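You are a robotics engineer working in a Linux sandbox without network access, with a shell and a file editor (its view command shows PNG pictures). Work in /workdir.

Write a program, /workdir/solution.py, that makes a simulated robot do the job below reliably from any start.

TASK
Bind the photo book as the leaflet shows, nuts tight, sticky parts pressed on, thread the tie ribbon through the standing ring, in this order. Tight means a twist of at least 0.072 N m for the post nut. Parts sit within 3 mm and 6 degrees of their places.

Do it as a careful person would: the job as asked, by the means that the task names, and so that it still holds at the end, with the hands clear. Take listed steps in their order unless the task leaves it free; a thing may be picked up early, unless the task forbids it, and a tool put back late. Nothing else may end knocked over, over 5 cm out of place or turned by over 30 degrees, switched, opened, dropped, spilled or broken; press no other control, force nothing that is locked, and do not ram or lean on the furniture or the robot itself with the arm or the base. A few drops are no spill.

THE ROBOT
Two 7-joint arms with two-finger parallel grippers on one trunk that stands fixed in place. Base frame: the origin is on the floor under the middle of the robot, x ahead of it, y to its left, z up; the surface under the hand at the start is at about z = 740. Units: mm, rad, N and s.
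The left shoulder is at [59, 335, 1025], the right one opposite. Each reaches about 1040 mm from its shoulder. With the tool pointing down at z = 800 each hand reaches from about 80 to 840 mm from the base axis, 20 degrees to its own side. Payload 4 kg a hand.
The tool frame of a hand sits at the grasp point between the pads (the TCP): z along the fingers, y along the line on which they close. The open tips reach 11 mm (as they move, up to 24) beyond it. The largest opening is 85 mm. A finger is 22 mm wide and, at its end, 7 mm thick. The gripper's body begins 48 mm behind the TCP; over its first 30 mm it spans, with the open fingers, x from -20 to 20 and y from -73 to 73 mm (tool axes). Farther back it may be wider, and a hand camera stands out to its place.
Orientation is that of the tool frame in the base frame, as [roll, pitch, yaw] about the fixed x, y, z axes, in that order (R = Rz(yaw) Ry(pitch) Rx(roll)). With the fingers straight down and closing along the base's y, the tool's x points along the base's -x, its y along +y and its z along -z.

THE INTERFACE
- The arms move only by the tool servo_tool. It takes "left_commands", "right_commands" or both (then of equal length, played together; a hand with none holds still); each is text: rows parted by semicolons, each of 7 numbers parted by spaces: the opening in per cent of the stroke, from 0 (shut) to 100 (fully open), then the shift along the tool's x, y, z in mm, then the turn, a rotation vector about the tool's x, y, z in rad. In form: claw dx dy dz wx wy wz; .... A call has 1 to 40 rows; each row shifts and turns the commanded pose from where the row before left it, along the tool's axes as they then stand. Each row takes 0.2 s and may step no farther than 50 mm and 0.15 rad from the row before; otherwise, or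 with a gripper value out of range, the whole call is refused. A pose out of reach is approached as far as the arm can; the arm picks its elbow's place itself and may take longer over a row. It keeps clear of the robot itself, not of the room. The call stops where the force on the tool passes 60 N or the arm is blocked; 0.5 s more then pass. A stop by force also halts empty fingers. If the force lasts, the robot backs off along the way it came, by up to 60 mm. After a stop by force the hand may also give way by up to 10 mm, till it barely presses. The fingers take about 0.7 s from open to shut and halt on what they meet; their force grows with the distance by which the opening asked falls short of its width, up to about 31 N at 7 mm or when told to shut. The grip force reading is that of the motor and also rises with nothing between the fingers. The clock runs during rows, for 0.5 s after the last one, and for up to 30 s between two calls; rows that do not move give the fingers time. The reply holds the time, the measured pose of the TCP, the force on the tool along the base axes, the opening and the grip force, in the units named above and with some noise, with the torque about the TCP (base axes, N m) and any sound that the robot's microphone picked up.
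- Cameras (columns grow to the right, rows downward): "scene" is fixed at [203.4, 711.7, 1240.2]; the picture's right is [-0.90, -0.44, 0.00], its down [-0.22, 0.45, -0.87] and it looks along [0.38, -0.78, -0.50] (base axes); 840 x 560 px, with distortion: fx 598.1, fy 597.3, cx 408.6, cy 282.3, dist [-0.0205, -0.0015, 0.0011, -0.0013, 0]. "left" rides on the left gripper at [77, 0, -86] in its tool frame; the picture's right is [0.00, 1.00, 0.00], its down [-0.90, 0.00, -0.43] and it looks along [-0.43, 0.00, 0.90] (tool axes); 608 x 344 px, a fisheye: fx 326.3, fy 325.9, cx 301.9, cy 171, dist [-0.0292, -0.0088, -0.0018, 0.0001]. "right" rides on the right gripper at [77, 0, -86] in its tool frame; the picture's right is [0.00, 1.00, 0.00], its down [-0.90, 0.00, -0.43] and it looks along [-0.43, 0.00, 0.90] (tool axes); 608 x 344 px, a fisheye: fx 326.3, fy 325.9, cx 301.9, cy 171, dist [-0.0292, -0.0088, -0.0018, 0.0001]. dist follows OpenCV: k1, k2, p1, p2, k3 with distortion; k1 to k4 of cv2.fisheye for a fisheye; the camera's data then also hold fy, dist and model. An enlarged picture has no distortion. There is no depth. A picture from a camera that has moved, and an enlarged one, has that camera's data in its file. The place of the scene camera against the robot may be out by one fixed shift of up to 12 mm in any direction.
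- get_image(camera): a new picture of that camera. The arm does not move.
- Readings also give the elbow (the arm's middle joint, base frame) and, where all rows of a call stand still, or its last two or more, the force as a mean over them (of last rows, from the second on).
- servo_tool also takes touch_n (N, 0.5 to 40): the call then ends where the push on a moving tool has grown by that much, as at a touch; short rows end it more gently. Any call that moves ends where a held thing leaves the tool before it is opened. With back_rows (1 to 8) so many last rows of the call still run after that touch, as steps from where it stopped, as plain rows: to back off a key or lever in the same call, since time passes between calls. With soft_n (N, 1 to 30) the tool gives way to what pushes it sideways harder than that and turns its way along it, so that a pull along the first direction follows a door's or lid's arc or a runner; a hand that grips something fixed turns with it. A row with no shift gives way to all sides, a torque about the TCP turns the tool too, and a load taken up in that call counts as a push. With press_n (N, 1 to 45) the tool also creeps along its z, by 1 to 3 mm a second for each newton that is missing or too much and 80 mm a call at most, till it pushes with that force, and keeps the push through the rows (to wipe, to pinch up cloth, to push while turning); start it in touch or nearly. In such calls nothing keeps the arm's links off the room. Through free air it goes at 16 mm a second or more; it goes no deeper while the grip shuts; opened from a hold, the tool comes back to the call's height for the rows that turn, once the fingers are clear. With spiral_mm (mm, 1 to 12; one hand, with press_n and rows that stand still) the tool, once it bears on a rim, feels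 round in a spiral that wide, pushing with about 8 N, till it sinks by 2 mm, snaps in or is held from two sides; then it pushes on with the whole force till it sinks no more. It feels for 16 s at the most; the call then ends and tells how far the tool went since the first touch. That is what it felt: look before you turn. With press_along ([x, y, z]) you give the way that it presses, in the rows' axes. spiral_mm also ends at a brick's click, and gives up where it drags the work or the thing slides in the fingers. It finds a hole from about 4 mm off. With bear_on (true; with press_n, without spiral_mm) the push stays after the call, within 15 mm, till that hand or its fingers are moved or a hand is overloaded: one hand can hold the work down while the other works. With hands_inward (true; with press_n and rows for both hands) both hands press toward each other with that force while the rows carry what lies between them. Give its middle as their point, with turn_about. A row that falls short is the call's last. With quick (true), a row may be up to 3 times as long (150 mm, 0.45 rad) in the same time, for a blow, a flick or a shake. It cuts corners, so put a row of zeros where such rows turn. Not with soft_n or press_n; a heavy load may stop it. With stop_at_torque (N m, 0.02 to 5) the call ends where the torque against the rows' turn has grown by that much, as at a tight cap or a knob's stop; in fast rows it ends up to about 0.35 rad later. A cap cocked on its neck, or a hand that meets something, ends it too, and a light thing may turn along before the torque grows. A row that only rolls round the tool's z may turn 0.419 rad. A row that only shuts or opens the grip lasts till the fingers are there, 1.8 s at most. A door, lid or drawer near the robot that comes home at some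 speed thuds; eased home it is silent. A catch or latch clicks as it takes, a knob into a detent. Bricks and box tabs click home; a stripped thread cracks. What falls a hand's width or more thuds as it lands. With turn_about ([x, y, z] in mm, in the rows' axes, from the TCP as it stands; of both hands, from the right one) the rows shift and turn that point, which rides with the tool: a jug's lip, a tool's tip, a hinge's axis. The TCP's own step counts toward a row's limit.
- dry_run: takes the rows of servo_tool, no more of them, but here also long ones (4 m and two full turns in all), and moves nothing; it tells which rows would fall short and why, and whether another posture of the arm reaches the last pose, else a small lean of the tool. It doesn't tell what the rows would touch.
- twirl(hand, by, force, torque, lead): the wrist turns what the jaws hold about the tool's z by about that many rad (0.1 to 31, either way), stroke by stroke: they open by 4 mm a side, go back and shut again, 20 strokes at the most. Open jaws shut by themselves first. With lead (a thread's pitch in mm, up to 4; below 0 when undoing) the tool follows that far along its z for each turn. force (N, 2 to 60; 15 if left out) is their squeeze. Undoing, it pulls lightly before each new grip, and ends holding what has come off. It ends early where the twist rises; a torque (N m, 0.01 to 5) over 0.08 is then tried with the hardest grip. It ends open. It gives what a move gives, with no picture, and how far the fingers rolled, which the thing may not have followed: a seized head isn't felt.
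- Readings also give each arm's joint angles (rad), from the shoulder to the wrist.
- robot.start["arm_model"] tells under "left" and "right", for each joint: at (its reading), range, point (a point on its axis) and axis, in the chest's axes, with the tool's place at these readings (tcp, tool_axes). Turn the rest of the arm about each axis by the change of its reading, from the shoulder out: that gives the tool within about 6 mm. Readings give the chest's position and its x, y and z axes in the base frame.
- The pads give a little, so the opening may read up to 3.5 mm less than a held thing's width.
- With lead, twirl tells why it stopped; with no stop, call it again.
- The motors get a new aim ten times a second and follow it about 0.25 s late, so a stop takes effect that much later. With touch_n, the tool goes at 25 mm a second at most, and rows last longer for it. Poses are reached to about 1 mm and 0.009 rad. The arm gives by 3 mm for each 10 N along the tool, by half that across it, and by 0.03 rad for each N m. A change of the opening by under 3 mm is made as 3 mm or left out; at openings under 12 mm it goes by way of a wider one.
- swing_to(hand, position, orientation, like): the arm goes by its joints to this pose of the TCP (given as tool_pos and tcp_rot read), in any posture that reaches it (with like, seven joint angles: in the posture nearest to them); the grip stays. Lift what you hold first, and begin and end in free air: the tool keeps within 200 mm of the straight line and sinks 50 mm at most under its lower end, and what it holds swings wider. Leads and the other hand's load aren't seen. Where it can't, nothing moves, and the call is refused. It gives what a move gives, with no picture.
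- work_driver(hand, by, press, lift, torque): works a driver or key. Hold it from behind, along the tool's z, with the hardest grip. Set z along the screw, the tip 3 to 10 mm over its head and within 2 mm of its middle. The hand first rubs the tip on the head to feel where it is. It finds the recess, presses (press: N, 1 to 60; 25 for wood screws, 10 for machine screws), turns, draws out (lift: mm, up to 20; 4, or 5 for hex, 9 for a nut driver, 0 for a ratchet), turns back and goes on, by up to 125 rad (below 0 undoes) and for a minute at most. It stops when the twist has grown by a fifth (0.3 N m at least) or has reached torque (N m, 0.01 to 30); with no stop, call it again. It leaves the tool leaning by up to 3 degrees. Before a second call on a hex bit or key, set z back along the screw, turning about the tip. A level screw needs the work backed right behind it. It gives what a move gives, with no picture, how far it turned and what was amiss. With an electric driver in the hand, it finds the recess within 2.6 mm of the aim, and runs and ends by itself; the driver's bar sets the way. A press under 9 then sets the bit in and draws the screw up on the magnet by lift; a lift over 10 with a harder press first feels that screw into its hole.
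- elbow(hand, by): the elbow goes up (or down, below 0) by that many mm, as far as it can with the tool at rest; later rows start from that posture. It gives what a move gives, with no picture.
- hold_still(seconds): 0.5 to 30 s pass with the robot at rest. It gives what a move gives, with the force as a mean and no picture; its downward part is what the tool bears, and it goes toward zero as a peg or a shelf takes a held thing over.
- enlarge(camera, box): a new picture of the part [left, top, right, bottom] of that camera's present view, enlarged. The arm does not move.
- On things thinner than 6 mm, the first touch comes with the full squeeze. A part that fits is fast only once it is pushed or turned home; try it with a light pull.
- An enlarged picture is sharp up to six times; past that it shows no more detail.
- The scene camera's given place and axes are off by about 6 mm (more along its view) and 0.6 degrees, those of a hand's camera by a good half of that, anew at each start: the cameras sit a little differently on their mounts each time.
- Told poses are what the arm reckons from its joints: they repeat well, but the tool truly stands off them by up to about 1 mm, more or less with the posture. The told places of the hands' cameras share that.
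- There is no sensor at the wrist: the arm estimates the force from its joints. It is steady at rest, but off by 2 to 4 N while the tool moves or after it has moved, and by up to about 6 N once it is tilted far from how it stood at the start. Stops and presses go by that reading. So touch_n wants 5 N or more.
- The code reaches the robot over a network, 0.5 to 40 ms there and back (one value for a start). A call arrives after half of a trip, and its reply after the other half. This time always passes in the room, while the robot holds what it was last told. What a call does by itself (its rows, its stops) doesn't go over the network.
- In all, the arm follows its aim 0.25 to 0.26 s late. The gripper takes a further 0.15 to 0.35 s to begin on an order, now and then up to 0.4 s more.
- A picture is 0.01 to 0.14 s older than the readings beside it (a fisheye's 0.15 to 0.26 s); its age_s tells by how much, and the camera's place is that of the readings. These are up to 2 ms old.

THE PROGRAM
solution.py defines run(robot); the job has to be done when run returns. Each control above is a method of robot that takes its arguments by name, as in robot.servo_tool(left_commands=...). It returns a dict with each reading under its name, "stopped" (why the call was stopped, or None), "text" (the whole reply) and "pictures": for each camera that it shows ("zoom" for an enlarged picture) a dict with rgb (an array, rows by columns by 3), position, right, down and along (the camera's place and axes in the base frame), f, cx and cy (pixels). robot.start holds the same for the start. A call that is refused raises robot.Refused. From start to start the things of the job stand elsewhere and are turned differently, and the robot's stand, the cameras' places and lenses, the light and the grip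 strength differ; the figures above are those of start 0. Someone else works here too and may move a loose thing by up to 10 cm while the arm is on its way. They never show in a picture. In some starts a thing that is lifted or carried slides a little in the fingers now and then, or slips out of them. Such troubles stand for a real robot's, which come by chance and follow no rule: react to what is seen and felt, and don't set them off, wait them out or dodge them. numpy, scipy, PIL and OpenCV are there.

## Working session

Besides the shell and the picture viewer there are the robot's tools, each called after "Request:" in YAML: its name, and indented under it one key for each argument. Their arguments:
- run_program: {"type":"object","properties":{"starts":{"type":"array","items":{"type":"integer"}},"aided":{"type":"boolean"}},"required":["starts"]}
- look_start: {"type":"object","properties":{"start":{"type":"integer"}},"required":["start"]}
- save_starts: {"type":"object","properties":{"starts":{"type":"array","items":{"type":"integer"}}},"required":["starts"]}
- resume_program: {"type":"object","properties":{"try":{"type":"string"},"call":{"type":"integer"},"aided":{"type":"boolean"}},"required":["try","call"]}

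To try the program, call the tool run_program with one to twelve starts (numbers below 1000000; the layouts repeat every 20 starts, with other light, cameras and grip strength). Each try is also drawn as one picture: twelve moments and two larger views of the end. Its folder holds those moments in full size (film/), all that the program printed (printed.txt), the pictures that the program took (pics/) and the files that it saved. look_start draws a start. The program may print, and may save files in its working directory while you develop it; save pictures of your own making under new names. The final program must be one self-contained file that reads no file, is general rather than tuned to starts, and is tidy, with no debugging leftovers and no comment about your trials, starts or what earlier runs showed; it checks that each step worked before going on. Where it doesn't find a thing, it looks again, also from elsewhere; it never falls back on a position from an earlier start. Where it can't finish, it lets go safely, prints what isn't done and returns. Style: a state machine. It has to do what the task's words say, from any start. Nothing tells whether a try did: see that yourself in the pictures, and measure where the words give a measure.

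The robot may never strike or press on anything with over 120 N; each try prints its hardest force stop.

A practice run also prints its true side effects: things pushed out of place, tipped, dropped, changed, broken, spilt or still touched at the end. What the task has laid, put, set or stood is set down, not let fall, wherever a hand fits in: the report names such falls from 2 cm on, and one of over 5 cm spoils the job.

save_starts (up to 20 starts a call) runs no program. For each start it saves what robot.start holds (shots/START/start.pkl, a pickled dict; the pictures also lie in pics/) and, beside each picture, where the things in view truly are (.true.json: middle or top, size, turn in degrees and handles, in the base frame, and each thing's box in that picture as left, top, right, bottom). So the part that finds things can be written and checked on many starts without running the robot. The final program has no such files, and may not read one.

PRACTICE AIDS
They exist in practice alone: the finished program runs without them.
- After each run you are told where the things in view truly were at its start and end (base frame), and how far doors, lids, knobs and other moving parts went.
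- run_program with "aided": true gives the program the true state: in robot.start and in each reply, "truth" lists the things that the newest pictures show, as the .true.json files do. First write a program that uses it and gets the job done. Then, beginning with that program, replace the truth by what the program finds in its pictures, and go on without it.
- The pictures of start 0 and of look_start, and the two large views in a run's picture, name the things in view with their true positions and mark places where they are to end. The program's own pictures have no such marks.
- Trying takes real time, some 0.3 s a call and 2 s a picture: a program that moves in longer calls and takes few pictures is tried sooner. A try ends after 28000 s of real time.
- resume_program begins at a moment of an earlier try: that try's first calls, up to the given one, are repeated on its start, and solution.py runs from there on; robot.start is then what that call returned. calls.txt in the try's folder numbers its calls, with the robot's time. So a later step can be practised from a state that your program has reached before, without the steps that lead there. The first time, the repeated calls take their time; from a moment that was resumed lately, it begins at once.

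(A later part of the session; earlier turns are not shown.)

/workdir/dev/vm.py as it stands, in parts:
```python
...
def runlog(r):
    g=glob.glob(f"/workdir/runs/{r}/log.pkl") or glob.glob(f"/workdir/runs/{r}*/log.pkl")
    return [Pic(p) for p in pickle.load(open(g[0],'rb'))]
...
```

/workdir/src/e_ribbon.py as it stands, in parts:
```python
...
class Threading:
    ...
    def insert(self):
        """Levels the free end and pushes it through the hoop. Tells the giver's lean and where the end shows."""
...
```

Request:
run_program:
  starts: [12,14,32,34,0,1,6,13,19,26]

```text
start 12: the program ran to its end; ended at 443 s after 249 calls; force stops 0; side effects: none; picture: runs/050_start12/film.png
truly, at the start (base frame, mm): green cover tag middle [398.0, -376.0, 755.0], turned -87.0 degrees; back cover middle [391.0, -221.0, 773.0], turned -87.0 degrees; blue photo page middle [400.0, 190.0, 756.0], turned -90.0 degrees; spacer strip middle [473.0, -190.0, 755.0], turned -87.0 degrees; yellow photo page middle [478.0, 323.0, 756.0], turned -87.0 degrees; spacer strip middle [475.0, -238.0, 755.0], turned -87.0 degrees; purple photo page middle [318.0, 187.0, 756.0], turned -86.0 degrees; spacer strip middle [477.0, -285.0, 755.0], turned -87.0 degrees; orange photo page middle [483.0, 193.0, 756.0], turned -89.0 degrees; spacer strip middle [479.0, -333.0, 755.0], turned -87.0 degrees; teal photo page middle [313.0, 317.0, 756.0], turned -87.0 degrees; spacer strip middle [481.0, -381.0, 755.0], turned -87.0 degrees; front cover middle [396.0, 320.0, 755.0], turned -88.0 degrees; white cover tag middle [308.0, -208.0, 755.0], turned -87.0 degrees; heart sticker middle [312.0, -285.0, 756.0], turned -87.0 degrees; standing ring middle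 [350.0, -398.0, 756.0], turned -14.0 degrees
truly, at the end (base frame, mm): green cover tag middle [398.0, -376.0, 755.0], turned -87.0 degrees; back cover middle [391.0, -221.0, 773.0], turned -87.0 degrees; blue photo page middle [400.0, 190.0, 756.0], turned -90.0 degrees; spacer strip middle [473.0, -190.0, 755.0], turned -87.0 degrees; yellow photo page middle [478.0, 323.0, 756.0], turned -87.0 degrees; spacer strip middle [475.0, -238.0, 755.0], turned -87.0 degrees; purple photo page middle [318.0, 187.0, 756.0], turned -86.0 degrees; spacer strip middle [477.0, -285.0, 755.0], turned -87.0 degrees; orange photo page middle [483.0, 193.0, 756.0], turned -89.0 degrees; spacer strip middle [479.0, -333.0, 755.0], turned -87.0 degrees; teal photo page middle [313.0, 317.0, 756.0], turned -87.0 degrees; spacer strip middle [481.0, -381.0, 755.0], turned -87.0 degrees; front cover middle [396.0, 320.0, 755.0], turned -88.0 degrees; white cover tag middle [308.0, -208.0, 755.0], turned -87.0 degrees; heart sticker middle [312.0, -285.0, 756.0], turned -87.0 degrees; standing ring middle [350.0, -398.0, 756.0], turned -14.0 degrees

start 14: the program ran to its end; ended at 446 s after 254 calls; force stops 0; side effects: none; picture: runs/050_start14/film.png
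truly, at the start (base frame, mm): green cover tag middle [398.0, -454.0, 755.0], turned -90.0 degrees; back cover middle [306.0, -280.0, 775.0], turned -62.0 degrees; blue photo page middle [393.0, 141.0, 756.0], turned -95.0 degrees; spacer strip middle [481.0, -272.0, 755.0], turned -90.0 degrees; yellow photo page middle [482.0, 266.0, 756.0], turned -92.0 degrees; spacer strip middle [481.0, -320.0, 755.0], turned -90.0 degrees; purple photo page middle [310.0, 145.0, 756.0], turned -91.0 degrees; spacer strip middle [481.0, -368.0, 755.0], turned -90.0 degrees; orange photo page middle [476.0, 137.0, 756.0], turned -94.0 degrees; spacer strip middle [481.0, -416.0, 755.0], turned -90.0 degrees; teal photo page middle [317.0, 275.0, 756.0], turned -92.0 degrees; spacer strip middle [481.0, -464.0, 755.0], turned -90.0 degrees; front cover middle [399.0, 271.0, 755.0], turned -93.0 degrees; white cover tag middle [315.0, -282.0, 755.0], turned -90.0 degrees; heart sticker middle [316.0, -359.0, 756.0], turned -90.0 degrees; standing ring middle [391.0, -271.0, 761.0], turned -160.0 degrees
truly, at the end (base frame, mm): green cover tag middle [398.0, -454.0, 755.0], turned -90.0 degrees; back cover middle [306.0, -280.0, 775.0], turned -62.0 degrees; blue photo page middle [393.0, 141.0, 756.0], turned -95.0 degrees; spacer strip middle [481.0, -272.0, 755.0], turned -90.0 degrees; yellow photo page middle [482.0, 266.0, 756.0], turned -92.0 degrees; spacer strip middle [481.0, -320.0, 755.0], turned -90.0 degrees; purple photo page middle [310.0, 145.0, 756.0], turned -91.0 degrees; spacer strip middle [481.0, -368.0, 755.0], turned -90.0 degrees; orange photo page middle [476.0, 137.0, 756.0], turned -94.0 degrees; spacer strip middle [481.0, -416.0, 755.0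], turned -90.0 degrees; teal photo page middle [317.0, 275.0, 756.0], turned -92.0 degrees; spacer strip middle [481.0, -464.0, 755.0], turned -90.0 degrees; front cover middle [399.0, 271.0, 755.0], turned -93.0 degrees; white cover tag middle [315.0, -282.0, 755.0], turned -90.0 degrees; heart sticker middle [316.0, -359.0, 756.0], turned -90.0 degrees; standing ring middle [391.0, -271.0, 761.0], turned -160.0 degrees

start 32: the program ran to its end; ended at 448 s after 252 calls; force stops 0; side effects: none; picture: runs/050_start32/film.png
truly, at the start (base frame, mm): green cover tag middle [398.0, -376.0, 755.0], turned -87.0 degrees; back cover middle [391.0, -221.0, 773.0], turned -87.0 degrees; blue photo page middle [400.0, 190.0, 756.0], turned -90.0 degrees; spacer strip middle [473.0, -190.0, 755.0], turned -87.0 degrees; yellow photo page middle [478.0, 323.0, 756.0], turned -87.0 degrees; spacer strip middle [475.0, -238.0, 755.0], turned -87.0 degrees; purple photo page middle [318.0, 187.0, 756.0], turned -86.0 degrees; spacer strip middle [477.0, -285.0, 755.0], turned -87.0 degrees; orange photo page middle [483.0, 193.0, 756.0], turned -89.0 degrees; spacer strip middle [479.0, -333.0, 755.0], turned -87.0 degrees; teal photo page middle [313.0, 317.0, 756.0], turned -87.0 degrees; spacer strip middle [481.0, -381.0, 755.0], turned -87.0 degrees; front cover middle [396.0, 320.0, 755.0], turned -88.0 degrees; white cover tag middle [308.0, -208.0, 755.0], turned -87.0 degrees; heart sticker middle [312.0, -285.0, 756.0], turned -87.0 degrees; standing ring middle [350.0, -398.0, 756.0], turned -14.0 degrees
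truly, at the end (base frame, mm): green cover tag middle [398.0, -376.0, 755.0], turned -87.0 degrees; back cover middle [391.0, -221.0, 773.0], turned -87.0 degrees; blue photo page middle [400.0, 190.0, 756.0], turned -90.0 degrees; spacer strip middle [473.0, -190.0, 755.0], turned -87.0 degrees; yellow photo page middle [478.0, 323.0, 756.0], turned -87.0 degrees; spacer strip middle [475.0, -238.0, 755.0], turned -87.0 degrees; purple photo page middle [318.0, 187.0, 756.0], turned -86.0 degrees; spacer strip middle [477.0, -285.0, 755.0], turned -87.0 degrees; orange photo page middle [483.0, 193.0, 756.0], turned -89.0 degrees; spacer strip middle [479.0, -333.0, 755.0], turned -87.0 degrees; teal photo page middle [313.0, 317.0, 756.0], turned -87.0 degrees; spacer strip middle [481.0, -381.0, 755.0], turned -87.0 degrees; front cover middle [396.0, 320.0, 755.0], turned -88.0 degrees; white cover tag middle [308.0, -208.0, 755.0], turned -87.0 degrees; heart sticker middle [312.0, -285.0, 756.0], turned -87.0 degrees; standing ring middle [350.0, -398.0, 756.0], turned -14.0 degrees

start 34: the program ran to its end; ended at 464 s after 251 calls; force stops 0; side effects: none; picture: runs/050_start34/film.png
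truly, at the start (base frame, mm): green cover tag middle [398.0, -454.0, 755.0], turned -90.0 degrees; back cover middle [306.0, -280.0, 775.0], turned -62.0 degrees; blue photo page middle [393.0, 141.0, 756.0], turned -95.0 degrees; spacer strip middle [481.0, -272.0, 755.0], turned -90.0 degrees; yellow photo page middle [482.0, 266.0, 756.0], turned -92.0 degrees; spacer strip middle [481.0, -320.0, 755.0], turned -90.0 degrees; purple photo page middle [310.0, 145.0, 756.0], turned -91.0 degrees; spacer strip middle [481.0, -368.0, 755.0], turned -90.0 degrees; orange photo page middle [476.0, 137.0, 756.0], turned -94.0 degrees; spacer strip middle [481.0, -416.0, 755.0], turned -90.0 degrees; teal photo page middle [317.0, 275.0, 756.0], turned -92.0 degrees; spacer strip middle [481.0, -464.0, 755.0], turned -90.0 degrees; front cover middle [399.0, 271.0, 755.0], turned -93.0 degrees; white cover tag middle [315.0, -282.0, 755.0], turned -90.0 degrees; heart sticker middle [316.0, -359.0, 756.0], turned -90.0 degrees; standing ring middle [391.0, -271.0, 761.0], turned -160.0 degrees
truly, at the end (base frame, mm): green cover tag middle [398.0, -454.0, 755.0], turned -90.0 degrees; back cover middle [306.0, -280.0, 775.0], turned -62.0 degrees; blue photo page middle [393.0, 141.0, 756.0], turned -95.0 degrees; spacer strip middle [481.0, -272.0, 755.0], turned -90.0 degrees; yellow photo page middle [482.0, 266.0, 756.0], turned -92.0 degrees; spacer strip middle [481.0, -320.0, 755.0], turned -90.0 degrees; purple photo page middle [310.0, 145.0, 756.0], turned -91.0 degrees; spacer strip middle [481.0, -368.0, 755.0], turned -90.0 degrees; orange photo page middle [476.0, 137.0, 756.0], turned -94.0 degrees; spacer strip middle [481.0, -416.0, 755.0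], turned -90.0 degrees; teal photo page middle [317.0, 275.0, 756.0], turned -92.0 degrees; spacer strip middle [481.0, -464.0, 755.0], turned -90.0 degrees; front cover middle [399.0, 271.0, 755.0], turned -93.0 degrees; white cover tag middle [315.0, -282.0, 755.0], turned -90.0 degrees; heart sticker middle [316.0, -359.0, 756.0], turned -90.0 degrees; standing ring middle [391.0, -271.0, 761.0], turned -160.0 degrees

start 0: the program ran to its end; ended at 468 s after 253 calls; force stops 0; side effects: none; picture: runs/050_start0/film.png
truly, at the start (base frame, mm): green cover tag middle [432.0, -393.0, 763.0], turned -88.0 degrees; back cover middle [407.0, -430.0, 771.0], turned 132.0 degrees; blue photo page middle [443.0, 150.0, 756.0], turned -92.0 degrees; spacer strip middle [514.0, -208.0, 755.0], turned -89.0 degrees; yellow photo page middle [527.0, 279.0, 756.0], turned -89.0 degrees; spacer strip middle [515.0, -256.0, 755.0], turned -89.0 degrees; purple photo page middle [360.0, 151.0, 756.0], turned -88.0 degrees; spacer strip middle [515.0, -304.0, 755.0], turned -89.0 degrees; orange photo page middle [526.0, 149.0, 756.0], turned -91.0 degrees; spacer strip middle [516.0, -352.0, 755.0], turned -89.0 degrees; teal photo page middle [361.0, 281.0, 756.0], turned -89.0 degrees; spacer strip middle [516.0, -400.0, 755.0], turned -91.0 degrees; front cover middle [444.0, 280.0, 755.0], turned -90.0 degrees; white cover tag middle [348.0, -220.0, 755.0], turned -89.0 degrees; heart sticker middle [350.0, -297.0, 756.0], turned -89.0 degrees; standing ring middle [507.0, -439.0, 754.0], turned 33.0 degrees
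truly, at the end (base frame, mm): green cover tag middle [432.0, -393.0, 763.0], turned -88.0 degrees; back cover middle [407.0, -430.0, 771.0], turned 132.0 degrees; blue photo page middle [443.0, 150.0, 756.0], turned -92.0 degrees; spacer strip middle [514.0, -208.0, 755.0], turned -89.0 degrees; yellow photo page middle [527.0, 279.0, 756.0], turned -89.0 degrees; spacer strip middle [515.0, -256.0, 755.0], turned -89.0 degrees; purple photo page middle [360.0, 151.0, 756.0], turned -88.0 degrees; spacer strip middle [515.0, -304.0, 755.0], turned -89.0 degrees; orange photo page middle [526.0, 149.0, 756.0], turned -91.0 degrees; spacer strip middle [516.0, -352.0, 755.0], turned -89.0 degrees; teal photo page middle [361.0, 281.0, 756.0], turned -89.0 degrees; spacer strip middle [516.0, -400.0, 755.0], turned -91.0 degrees; front cover middle [444.0, 280.0, 755.0], turned -90.0 degrees; white cover tag middle [348.0, -220.0, 755.0], turned -89.0 degrees; heart sticker middle [350.0, -297.0, 756.0], turned -89.0 degrees; standing ring middle [507.0, -439.0, 754.0], turned 33.0 degrees

start 1: the program ran to its end; ended at 476 s after 257 calls; force stops 0; side effects: none; picture: runs/050_start1/film.png
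truly, at the start (base frame, mm): green cover tag middle [436.0, -399.0, 755.0], turned -89.0 degrees; back cover middle [389.0, -205.0, 774.0], turned -174.0 degrees; blue photo page middle [470.0, 166.0, 756.0], turned -91.0 degrees; spacer strip middle [515.0, -214.0, 755.0], turned -89.0 degrees; yellow photo page middle [550.0, 298.0, 756.0], turned -88.0 degrees; spacer strip middle [516.0, -262.0, 755.0], turned -89.0 degrees; purple photo page middle [387.0, 164.0, 756.0], turned -87.0 degrees; spacer strip middle [517.0, -310.0, 755.0], turned -89.0 degrees; orange photo page middle [553.0, 168.0, 756.0], turned -90.0 degrees; spacer strip middle [518.0, -358.0, 755.0], turned -89.0 degrees; teal photo page middle [384.0, 294.0, 756.0], turned -88.0 degrees; spacer strip middle [519.0, -406.0, 755.0], turned -89.0 degrees; front cover middle [467.0, 296.0, 755.0], turned -89.0 degrees; white cover tag middle [349.0, -229.0, 755.0], turned -89.0 degrees; heart sticker middle [352.0, -306.0, 756.0], turned -89.0 degrees; standing ring middle [468.0, -274.0, 759.0], turned 125.0 degrees
truly, at the end (base frame, mm): green cover tag middle [436.0, -399.0, 755.0], turned -89.0 degrees; back cover middle [389.0, -205.0, 774.0], turned -174.0 degrees; blue photo page middle [470.0, 166.0, 756.0], turned -91.0 degrees; spacer strip middle [515.0, -214.0, 755.0], turned -89.0 degrees; yellow photo page middle [550.0, 298.0, 756.0], turned -88.0 degrees; spacer strip middle [516.0, -262.0, 755.0], turned -89.0 degrees; purple photo page middle [387.0, 164.0, 756.0], turned -87.0 degrees; spacer strip middle [517.0, -310.0, 755.0], turned -89.0 degrees; orange photo page middle [553.0, 168.0, 756.0], turned -90.0 degrees; spacer strip middle [518.0, -358.0, 755.0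], turned -89.0 degrees; teal photo page middle [384.0, 294.0, 756.0], turned -88.0 degrees; spacer strip middle [519.0, -406.0, 755.0], turned -89.0 degrees; front cover middle [467.0, 296.0, 755.0], turned -89.0 degrees; white cover tag middle [349.0, -229.0, 755.0], turned -89.0 degrees; heart sticker middle [352.0, -306.0, 756.0], turned -89.0 degrees; standing ring middle [468.0, -274.0, 759.0], turned 125.0 degrees

start 6: the program ran to its end; ended at 436 s after 246 calls; force stops 0; side effects: none; picture: runs/050_start6/film.png
truly, at the start (base frame, mm): green cover tag middle [450.0, -381.0, 758.0], turned -90.0 degrees; back cover middle [485.0, -424.0, 770.0], turned 116.0 degrees; blue photo page middle [454.0, 181.0, 756.0], turned -89.0 degrees; spacer strip middle [532.0, -197.0, 755.0], turned -90.0 degrees; yellow photo page middle [529.0, 316.0, 756.0], turned -86.0 degrees; spacer strip middle [532.0, -245.0, 755.0], turned -90.0 degrees; purple photo page middle [371.0, 176.0, 756.0], turned -85.0 degrees; spacer strip middle [533.0, -293.0, 755.0], turned -90.0 degrees; orange photo page middle [537.0, 186.0, 756.0], turned -88.0 degrees; spacer strip middle [533.0, -341.0, 755.0], turned -90.0 degrees; teal photo page middle [364.0, 306.0, 756.0], turned -86.0 degrees; spacer strip middle [535.0, -389.0, 755.0], turned -90.0 degrees; front cover middle [446.0, 311.0, 755.0], turned -87.0 degrees; white cover tag middle [366.0, -209.0, 755.0], turned -90.0 degrees; heart sticker middle [367.0, -286.0, 756.0], turned -90.0 degrees; standing ring middle [371.0, -179.0, 766.0], turned 105.0 degrees
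truly, at the end (base frame, mm): green cover tag middle [450.0, -381.0, 758.0], turned -90.0 degrees; back cover middle [485.0, -424.0, 770.0], turned 116.0 degrees; blue photo page middle [454.0, 181.0, 756.0], turned -89.0 degrees; spacer strip middle [532.0, -197.0, 755.0], turned -90.0 degrees; yellow photo page middle [529.0, 316.0, 756.0], turned -86.0 degrees; spacer strip middle [532.0, -245.0, 755.0], turned -90.0 degrees; purple photo page middle [371.0, 176.0, 756.0], turned -85.0 degrees; spacer strip middle [533.0, -293.0, 755.0], turned -90.0 degrees; orange photo page middle [537.0, 186.0, 756.0], turned -88.0 degrees; spacer strip middle [533.0, -341.0, 755.0], turned -90.0 degrees; teal photo page middle [364.0, 306.0, 756.0], turned -86.0 degrees; spacer strip middle [535.0, -389.0, 755.0], turned -90.0 degrees; front cover middle [446.0, 311.0, 755.0], turned -87.0 degrees; white cover tag middle [366.0, -209.0, 755.0], turned -90.0 degrees; heart sticker middle [367.0, -286.0, 756.0], turned -90.0 degrees; standing ring middle [371.0, -179.0, 766.0], turned 105.0 degrees

start 13: the program ran to its end; ended at 469 s after 256 calls; force stops 0; side effects: none; picture: runs/050_start13/film.png
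truly, at the start (base frame, mm): green cover tag middle [452.0, -287.0, 755.0], turned -90.0 degrees; back cover middle [394.0, -121.0, 774.0], turned 132.0 degrees; blue photo page middle [453.0, 238.0, 756.0], turned -95.0 degrees; spacer strip middle [535.0, -104.0, 755.0], turned -90.0 degrees; yellow photo page middle [544.0, 363.0, 756.0], turned -92.0 degrees; spacer strip middle [535.0, -152.0, 755.0], turned -90.0 degrees; purple photo page middle [371.0, 243.0, 756.0], turned -91.0 degrees; spacer strip middle [535.0, -200.0, 755.0], turned -90.0 degrees; orange photo page middle [536.0, 234.0, 756.0], turned -94.0 degrees; spacer strip middle [535.0, -248.0, 755.0], turned -90.0 degrees; teal photo page middle [378.0, 373.0, 756.0], turned -92.0 degrees; spacer strip middle [535.0, -296.0, 755.0], turned -90.0 degrees; front cover middle [461.0, 368.0, 755.0], turned -93.0 degrees; white cover tag middle [369.0, -115.0, 755.0], turned -90.0 degrees; heart sticker middle [370.0, -192.0, 756.0], turned -90.0 degrees; standing ring middle [405.0, -306.0, 756.0], turned 36.0 degrees
truly, at the end (base frame, mm): green cover tag middle [452.0, -287.0, 755.0], turned -90.0 degrees; back cover middle [394.0, -121.0, 774.0], turned 132.0 degrees; blue photo page middle [453.0, 238.0, 756.0], turned -95.0 degrees; spacer strip middle [535.0, -104.0, 755.0], turned -90.0 degrees; yellow photo page middle [544.0, 363.0, 756.0], turned -92.0 degrees; spacer strip middle [535.0, -152.0, 755.0], turned -90.0 degrees; purple photo page middle [371.0, 243.0, 756.0], turned -91.0 degrees; spacer strip middle [535.0, -200.0, 755.0], turned -90.0 degrees; orange photo page middle [536.0, 234.0, 756.0], turned -94.0 degrees; spacer strip middle [535.0, -248.0, 755.0],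 turned -90.0 degrees; teal photo page middle [378.0, 373.0, 756.0], turned -92.0 degrees; spacer strip middle [535.0, -296.0, 755.0], turned -90.0 degrees; front cover middle [461.0, 368.0, 755.0], turned -93.0 degrees; white cover tag middle [369.0, -115.0, 755.0], turned -90.0 degrees; heart sticker middle [370.0, -192.0, 756.0], turned -90.0 degrees; standing ring middle [405.0, -306.0, 756.0], turned 36.0 degrees

start 19: the program ran to its end; ended at 453 s after 253 calls; force stops 0; side effects: none; picture: runs/050_start19/film.png
truly, at the start (base frame, mm): green cover tag middle [452.0, -387.0, 755.0], turned -90.0 degrees; back cover middle [423.0, -228.0, 774.0], turned 69.0 degrees; blue photo page middle [473.0, 193.0, 756.0], turned -88.0 degrees; spacer strip middle [535.0, -204.0, 755.0], turned -90.0 degrees; yellow photo page middle [547.0, 329.0, 756.0], turned -85.0 degrees; spacer strip middle [535.0, -252.0, 755.0], turned -90.0 degrees; purple photo page middle [390.0, 187.0, 756.0], turned -84.0 degrees; spacer strip middle [535.0, -300.0, 755.0], turned -90.0 degrees; orange photo page middle [556.0, 199.0, 756.0], turned -87.0 degrees; spacer strip middle [535.0, -348.0, 755.0], turned -90.0 degrees; teal photo page middle [381.0, 317.0, 756.0], turned -85.0 degrees; spacer strip middle [535.0, -396.0, 755.0], turned -90.0 degrees; front cover middle [464.0, 323.0, 755.0], turned -86.0 degrees; white cover tag middle [369.0, -215.0, 755.0], turned -90.0 degrees; heart sticker middle [370.0, -292.0, 756.0], turned -90.0 degrees; standing ring middle [336.0, -274.0, 755.0], turned -56.0 degrees
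truly, at the end (base frame, mm): green cover tag middle [452.0, -387.0, 755.0], turned -90.0 degrees; back cover middle [423.0, -228.0, 774.0], turned 69.0 degrees; blue photo page middle [473.0, 193.0, 756.0], turned -88.0 degrees; spacer strip middle [535.0, -204.0, 755.0], turned -90.0 degrees; yellow photo page middle [547.0, 329.0, 756.0], turned -85.0 degrees; spacer strip middle [535.0, -252.0, 755.0], turned -90.0 degrees; purple photo page middle [390.0, 187.0, 756.0], turned -84.0 degrees; spacer strip middle [535.0, -300.0, 755.0], turned -90.0 degrees; orange photo page middle [556.0, 199.0, 756.0], turned -87.0 degrees; spacer strip middle [535.0, -348.0, 755.0], turned -90.0 degrees; teal photo page middle [381.0, 317.0, 756.0], turned -85.0 degrees; spacer strip middle [535.0, -396.0, 755.0], turned -90.0 degrees; front cover middle [464.0, 323.0, 755.0], turned -86.0 degrees; white cover tag middle [369.0, -215.0, 755.0], turned -90.0 degrees; heart sticker middle [370.0, -292.0, 756.0], turned -90.0 degrees; standing ring middle [336.0, -274.0, 755.0], turned -56.0 degrees

start 26: the program ran to its end; ended at 325 s after 176 calls; force stops 0; side effects: none; picture: runs/050_start26/film.png
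truly, at the start (base frame, mm): green cover tag middle [450.0, -381.0, 758.0], turned -90.0 degrees; back cover middle [485.0, -424.0, 770.0], turned 116.0 degrees; blue photo page middle [454.0, 181.0, 756.0], turned -89.0 degrees; spacer strip middle [532.0, -197.0, 755.0], turned -90.0 degrees; yellow photo page middle [529.0, 316.0, 756.0], turned -86.0 degrees; spacer strip middle [532.0, -245.0, 755.0], turned -90.0 degrees; purple photo page middle [371.0, 176.0, 756.0], turned -85.0 degrees; spacer strip middle [533.0, -293.0, 755.0], turned -90.0 degrees; orange photo page middle [537.0, 186.0, 756.0], turned -88.0 degrees; spacer strip middle [533.0, -341.0, 755.0], turned -90.0 degrees; teal photo page middle [364.0, 306.0, 756.0], turned -86.0 degrees; spacer strip middle [535.0, -389.0, 755.0], turned -90.0 degrees; front cover middle [446.0, 311.0, 755.0], turned -87.0 degrees; white cover tag middle [366.0, -209.0, 755.0], turned -90.0 degrees; heart sticker middle [367.0, -286.0, 756.0], turned -90.0 degrees; standing ring middle [371.0, -179.0, 766.0], turned 105.0 degrees
truly, at the end (base frame, mm): green cover tag middle [450.0, -381.0, 758.0], turned -90.0 degrees; back cover middle [485.0, -424.0, 770.0], turned 116.0 degrees; blue photo page middle [454.0, 181.0, 756.0], turned -89.0 degrees; spacer strip middle [532.0, -197.0, 755.0], turned -90.0 degrees; yellow photo page middle [529.0, 316.0, 756.0], turned -86.0 degrees; spacer strip middle [532.0, -245.0, 755.0], turned -90.0 degrees; purple photo page middle [371.0, 176.0, 756.0], turned -85.0 degrees; spacer strip middle [533.0, -293.0, 755.0], turned -90.0 degrees; orange photo page middle [537.0, 186.0, 756.0], turned -88.0 degrees; spacer strip middle [533.0, -341.0, 755.0],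 turned -90.0 degrees; teal photo page middle [364.0, 306.0, 756.0], turned -86.0 degrees; spacer strip middle [535.0, -389.0, 755.0], turned -90.0 degrees; front cover middle [446.0, 311.0, 755.0], turned -87.0 degrees; white cover tag middle [366.0, -209.0, 755.0], turned -90.0 degrees; heart sticker middle [367.0, -286.0, 756.0], turned -90.0 degrees; standing ring middle [371.0, -179.0, 766.0], turned 105.0 degrees
```

```bash
cd /workdir; cat > dev/pw.py <<'E'
import sys,glob; sys.path.insert(0,'/workdir/dev')
from vm import runlog
import numpy as np, cv2
T={}
for d in sorted(glob.glob(f'/workdir/runs/{sys.argv[1]}*')):
    L=runlog(d.split('/')[-1])
    for i,p in enumerate(L):
        if p['tag'].endswith(' b') and p['tag'].startswith(sys.argv[2]): T.setdefault(" ".join(p['tag'].split()[:3]),[]).append((d.split('start')[-1],i,p['tag'].split()[3],p['rgb']))
S=int(sys.argv[3]); keys=sorted(T); n=max(map(len,T.values())); im=np.zeros((S*len(keys),S*n,3),np.uint8)
for r,k in enumerate(keys):
    for c,(s,i,kind,rgb) in enumerate(T[k]):
        t=cv2.resize(np.ascontiguousarray(rgb[::-1,::-1]),(S,S),interpolation=cv2.INTER_AREA)
        for col,th in (((0,0,0),3),((255,255,0),1)): cv2.putText(t,f"{k} {kind} s{s} {i}",(2,12),0,0.4,col,th)
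        im[r*S:(r+1)*S,c*S:(c+1)*S]=t
cv2.imwrite('/workdir/tmp/a.png',im[...,::-1])
E
python dev/pw.py 050 L0 200; grep -hE "shut|TRIAL|pressed" runs/050_start12/out.txt | cut -c1-150 | head -40
```

```text
    pressed right t 50.2 17:54:01 [614.4 -60.9 764.7] F [-7.7, -1.2, 27.4] w 18.4 g 1.5
    shut right t 57.1 17:54:13 [616.1 -64.  764.7] F [-8.0, -3.3, 29.6] w 1.2 g 1.5
    TRIAL L0 F30 O0 E right t 65.0 17:54:24 [593.8 -63.2 802.5] F [-0.9, 1.1, -1.6] w 1.2 g 1.9
    pressed right t 85.1 17:54:45 [620.3 -31.5 766.9] F [-3.6, -1.6, 7.0] w 14.5 g 0.0
    shut right t 88.0 17:54:49 [621.9 -30.  766.4] F [-2.2, 0.3, 8.2] w 0.0 g 23.2
    TRIAL L12 F8 O1.0 E right t 96.2 17:55:01 [600.3 -32.1 803.7] F [1.8, -2.2, 0.4] w 0.0 g 23.1
    pressed right t 115.8 17:55:20 [608.9 -67.6 766.3] F [-11.7, -0.2, 26.9] w 20.4 g 9.5
    shut right t 122.7 17:55:25 [609.6 -71.5 766.4] F [-12.6, -3.9, 29.7] w 2.0 g 5.5
    TRIAL L12 F30 O0 E right t 130.6 17:55:35 [586.3 -73.  804. ] F [0.5, 0.8, 0.0] w 0.3 g 0.8
    pressed right t 150.1 17:55:54 [619.3 -91.9 766.8] F [-4.3, -0.3, 7.5] w 15.6 g 1.0
    shut right t 152.8 17:55:58 [620.6 -92.5 766.4] F [-1.9, -1.9, 8.0] w 0.0 g 23.9
    TRIAL L12 F8 O0.5 S right t 160.3 17:56:06 [599.3 -91.7 803.9] F [-1.1, 1.6, -0.8] w 0.0 g 23.2
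    pressed right t 179.8 17:56:25 [618.5 -18.7 766.6] F [-14.7, -7.2, 26.1] w 15.6 g 1.4
    shut right t 182.7 17:56:29 [622.2 -15.7 766.4] F [-11.0, -3.6, 28.0] w 0.0 g 23.7
    TRIAL L12 F30 O1.0 S right t 190.6 17:56:42 [597.9 -19.4 804.4] F [0.3, -0.9, -0.2] w 0.0 g 23.2
    pressed right t 209.5 17:57:02 [613.7 -73.  766.5] F [-3.2, -1.3, 7.2] w 15.1 g 0.1
    shut right t 212.4 17:57:07 [615.7 -72.9 766.5] F [-2.7, -1.2, 8.1] w 0.0 g 23.0
    TRIAL L12 F8 O0 S right t 219.9 17:57:13 [594.7 -73.7 803.8] F [2.7, 0.9, 0.9] w 0.0 g 23.7
    pressed right t 239.1 17:57:31 [619.2 -72.6 765. ] F [-2.0, 1.0, 8.1] w 15.1 g 0.1
    shut right t 242.0 17:57:37 [621.2 -74.6 765.1] F [0.3, -1.2, 7.7] w 0.0 g 25.9
    TRIAL L0 F8 O1.0 S right t 249.5 17:57:50 [598.3 -72.4 801.7] F [-0.2, 2.6, -1.3] w 0.0 g 26.2
    pressed right t 269.2 17:58:11 [623.8 -72.2 765.2] F [-3.1, -0.6, 7.7] w 15.1 g 0.1
    shut right t 271.9 17:58:17 [625.6 -73.7 764.9] F [-1.7, -2.3, 7.9] w 0.0 g 28.8
    TRIAL L0 F8 O0.5 S right t 279.4 17:58:32 [604.2 -71.2 802.3] F [1.5, -1.2, -1.0] w 0.0 g 28.5
    pressed right t 302.7 17:58:57 [619.1 -80.6 765. ] F [-8.0, -3.5, 28.2] w 15.6 g 0.6
    shut right t 306.4 17:59:05 [620.7 -78.4 764.8] F [-5.0, 0.0, 31.1] w 0.0 g 21.5
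    TRIAL L0 F30 O0.5 S right t 314.4 17:59:23 [598.  -81.7 802.8] F [0.1, 1.5, -1.5] w 0.0 g 20.4
    pressed right t 337.9 17:59:48 [614.9 -88.1 766.5] F [-14.0, -6.3, 27.0] w 16.0 g 2.3
    shut right t 340.6 17:59:51 [617.7 -84.3 766.2] F [-11.1, -2.8, 28.6] w 0.0 g 21.6
    TRIAL L12 F30 O0.5 S right t 348.5 18:00:02 [595.2 -88.7 804.1] F [0.4, -0.5, -0.8] w 0.0 g 22.4
    pressed right t 370.9 18:00:23 [612.3  -5.7 765.2] F [-2.9, -2.4, 7.6] w 14.8 g 0.1
    shut right t 373.8 18:00:29 [614.   -5.8 764.8] F [-0.2, -2.1, 7.9] w 0.0 g 27.3
    TRIAL L0 F8 O0 S right t 381.4 18:00:39 [592.8  -6.4 802.3] F [0.4, 0.6, -1.2] w 0.0 g 27.7
    pressed right t 401.8 18:00:59 [608.2 -83.2 764.9] F [-10.5, -4.7, 30.2] w 15.6 g 1.6
    shut right t 408.7 18:01:12 [610.9 -82.4 764.8] F [-5.4, -3.8, 29.4] w 2.4 g 5.3
    TRIAL L0 F30 O1.0 S right t 416.7 18:01:24 [587.8 -83.6 803. ] F [0.4, -0.7, -2.4] w 1.5 g 2.7
```

View /workdir/tmp/a.png

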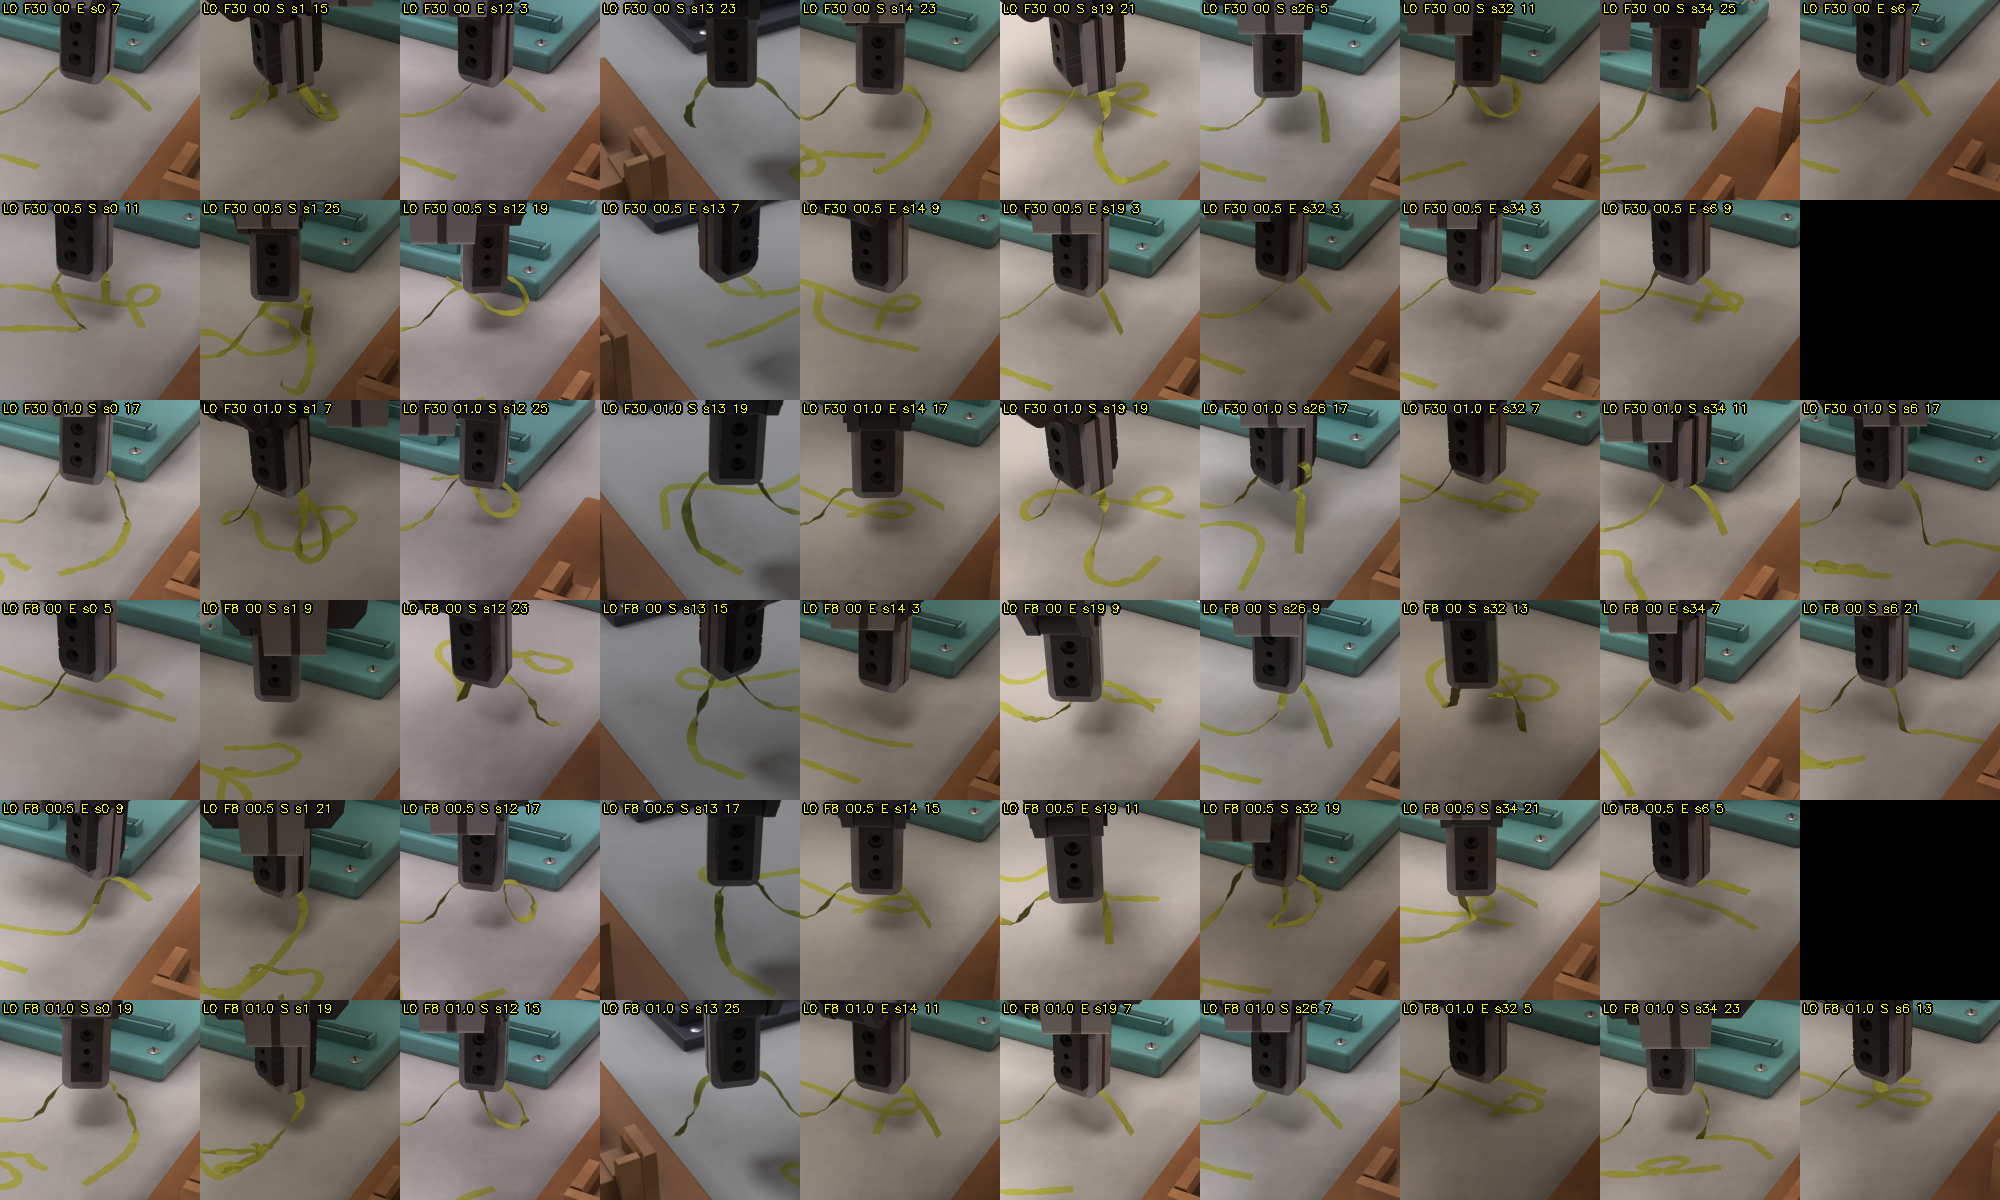

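```bash
cd /workdir; python dev/pw.py 050 L12 200; cp tmp/a.png tmp/b.png; python - <<'E'
import sys,glob; sys.path.insert(0,'dev')
from vm import *
rows=[]
for d in sorted(glob.glob('runs/050*')):
    L=runlog(d.split('/')[-1]); row=[]
    for i in range(4,16,2):
        t=cv2.resize(L[i]['rgb'],(200,200),interpolation=cv2.INTER_AREA)
        for col,th in (((0,0,0),3),((255,255,0),1)): cv2.putText(t,f"s{d.split('start')[-1]} after {L[i-1]['tag'][:-2]}",(2,12),0,0.38,col,th)
        row.append(t)
    rows.append(np.vstack(row))
cv2.imwrite('tmp/a.png',np.hstack(rows)[...,::-1])
E
```

```text
(no output)
```

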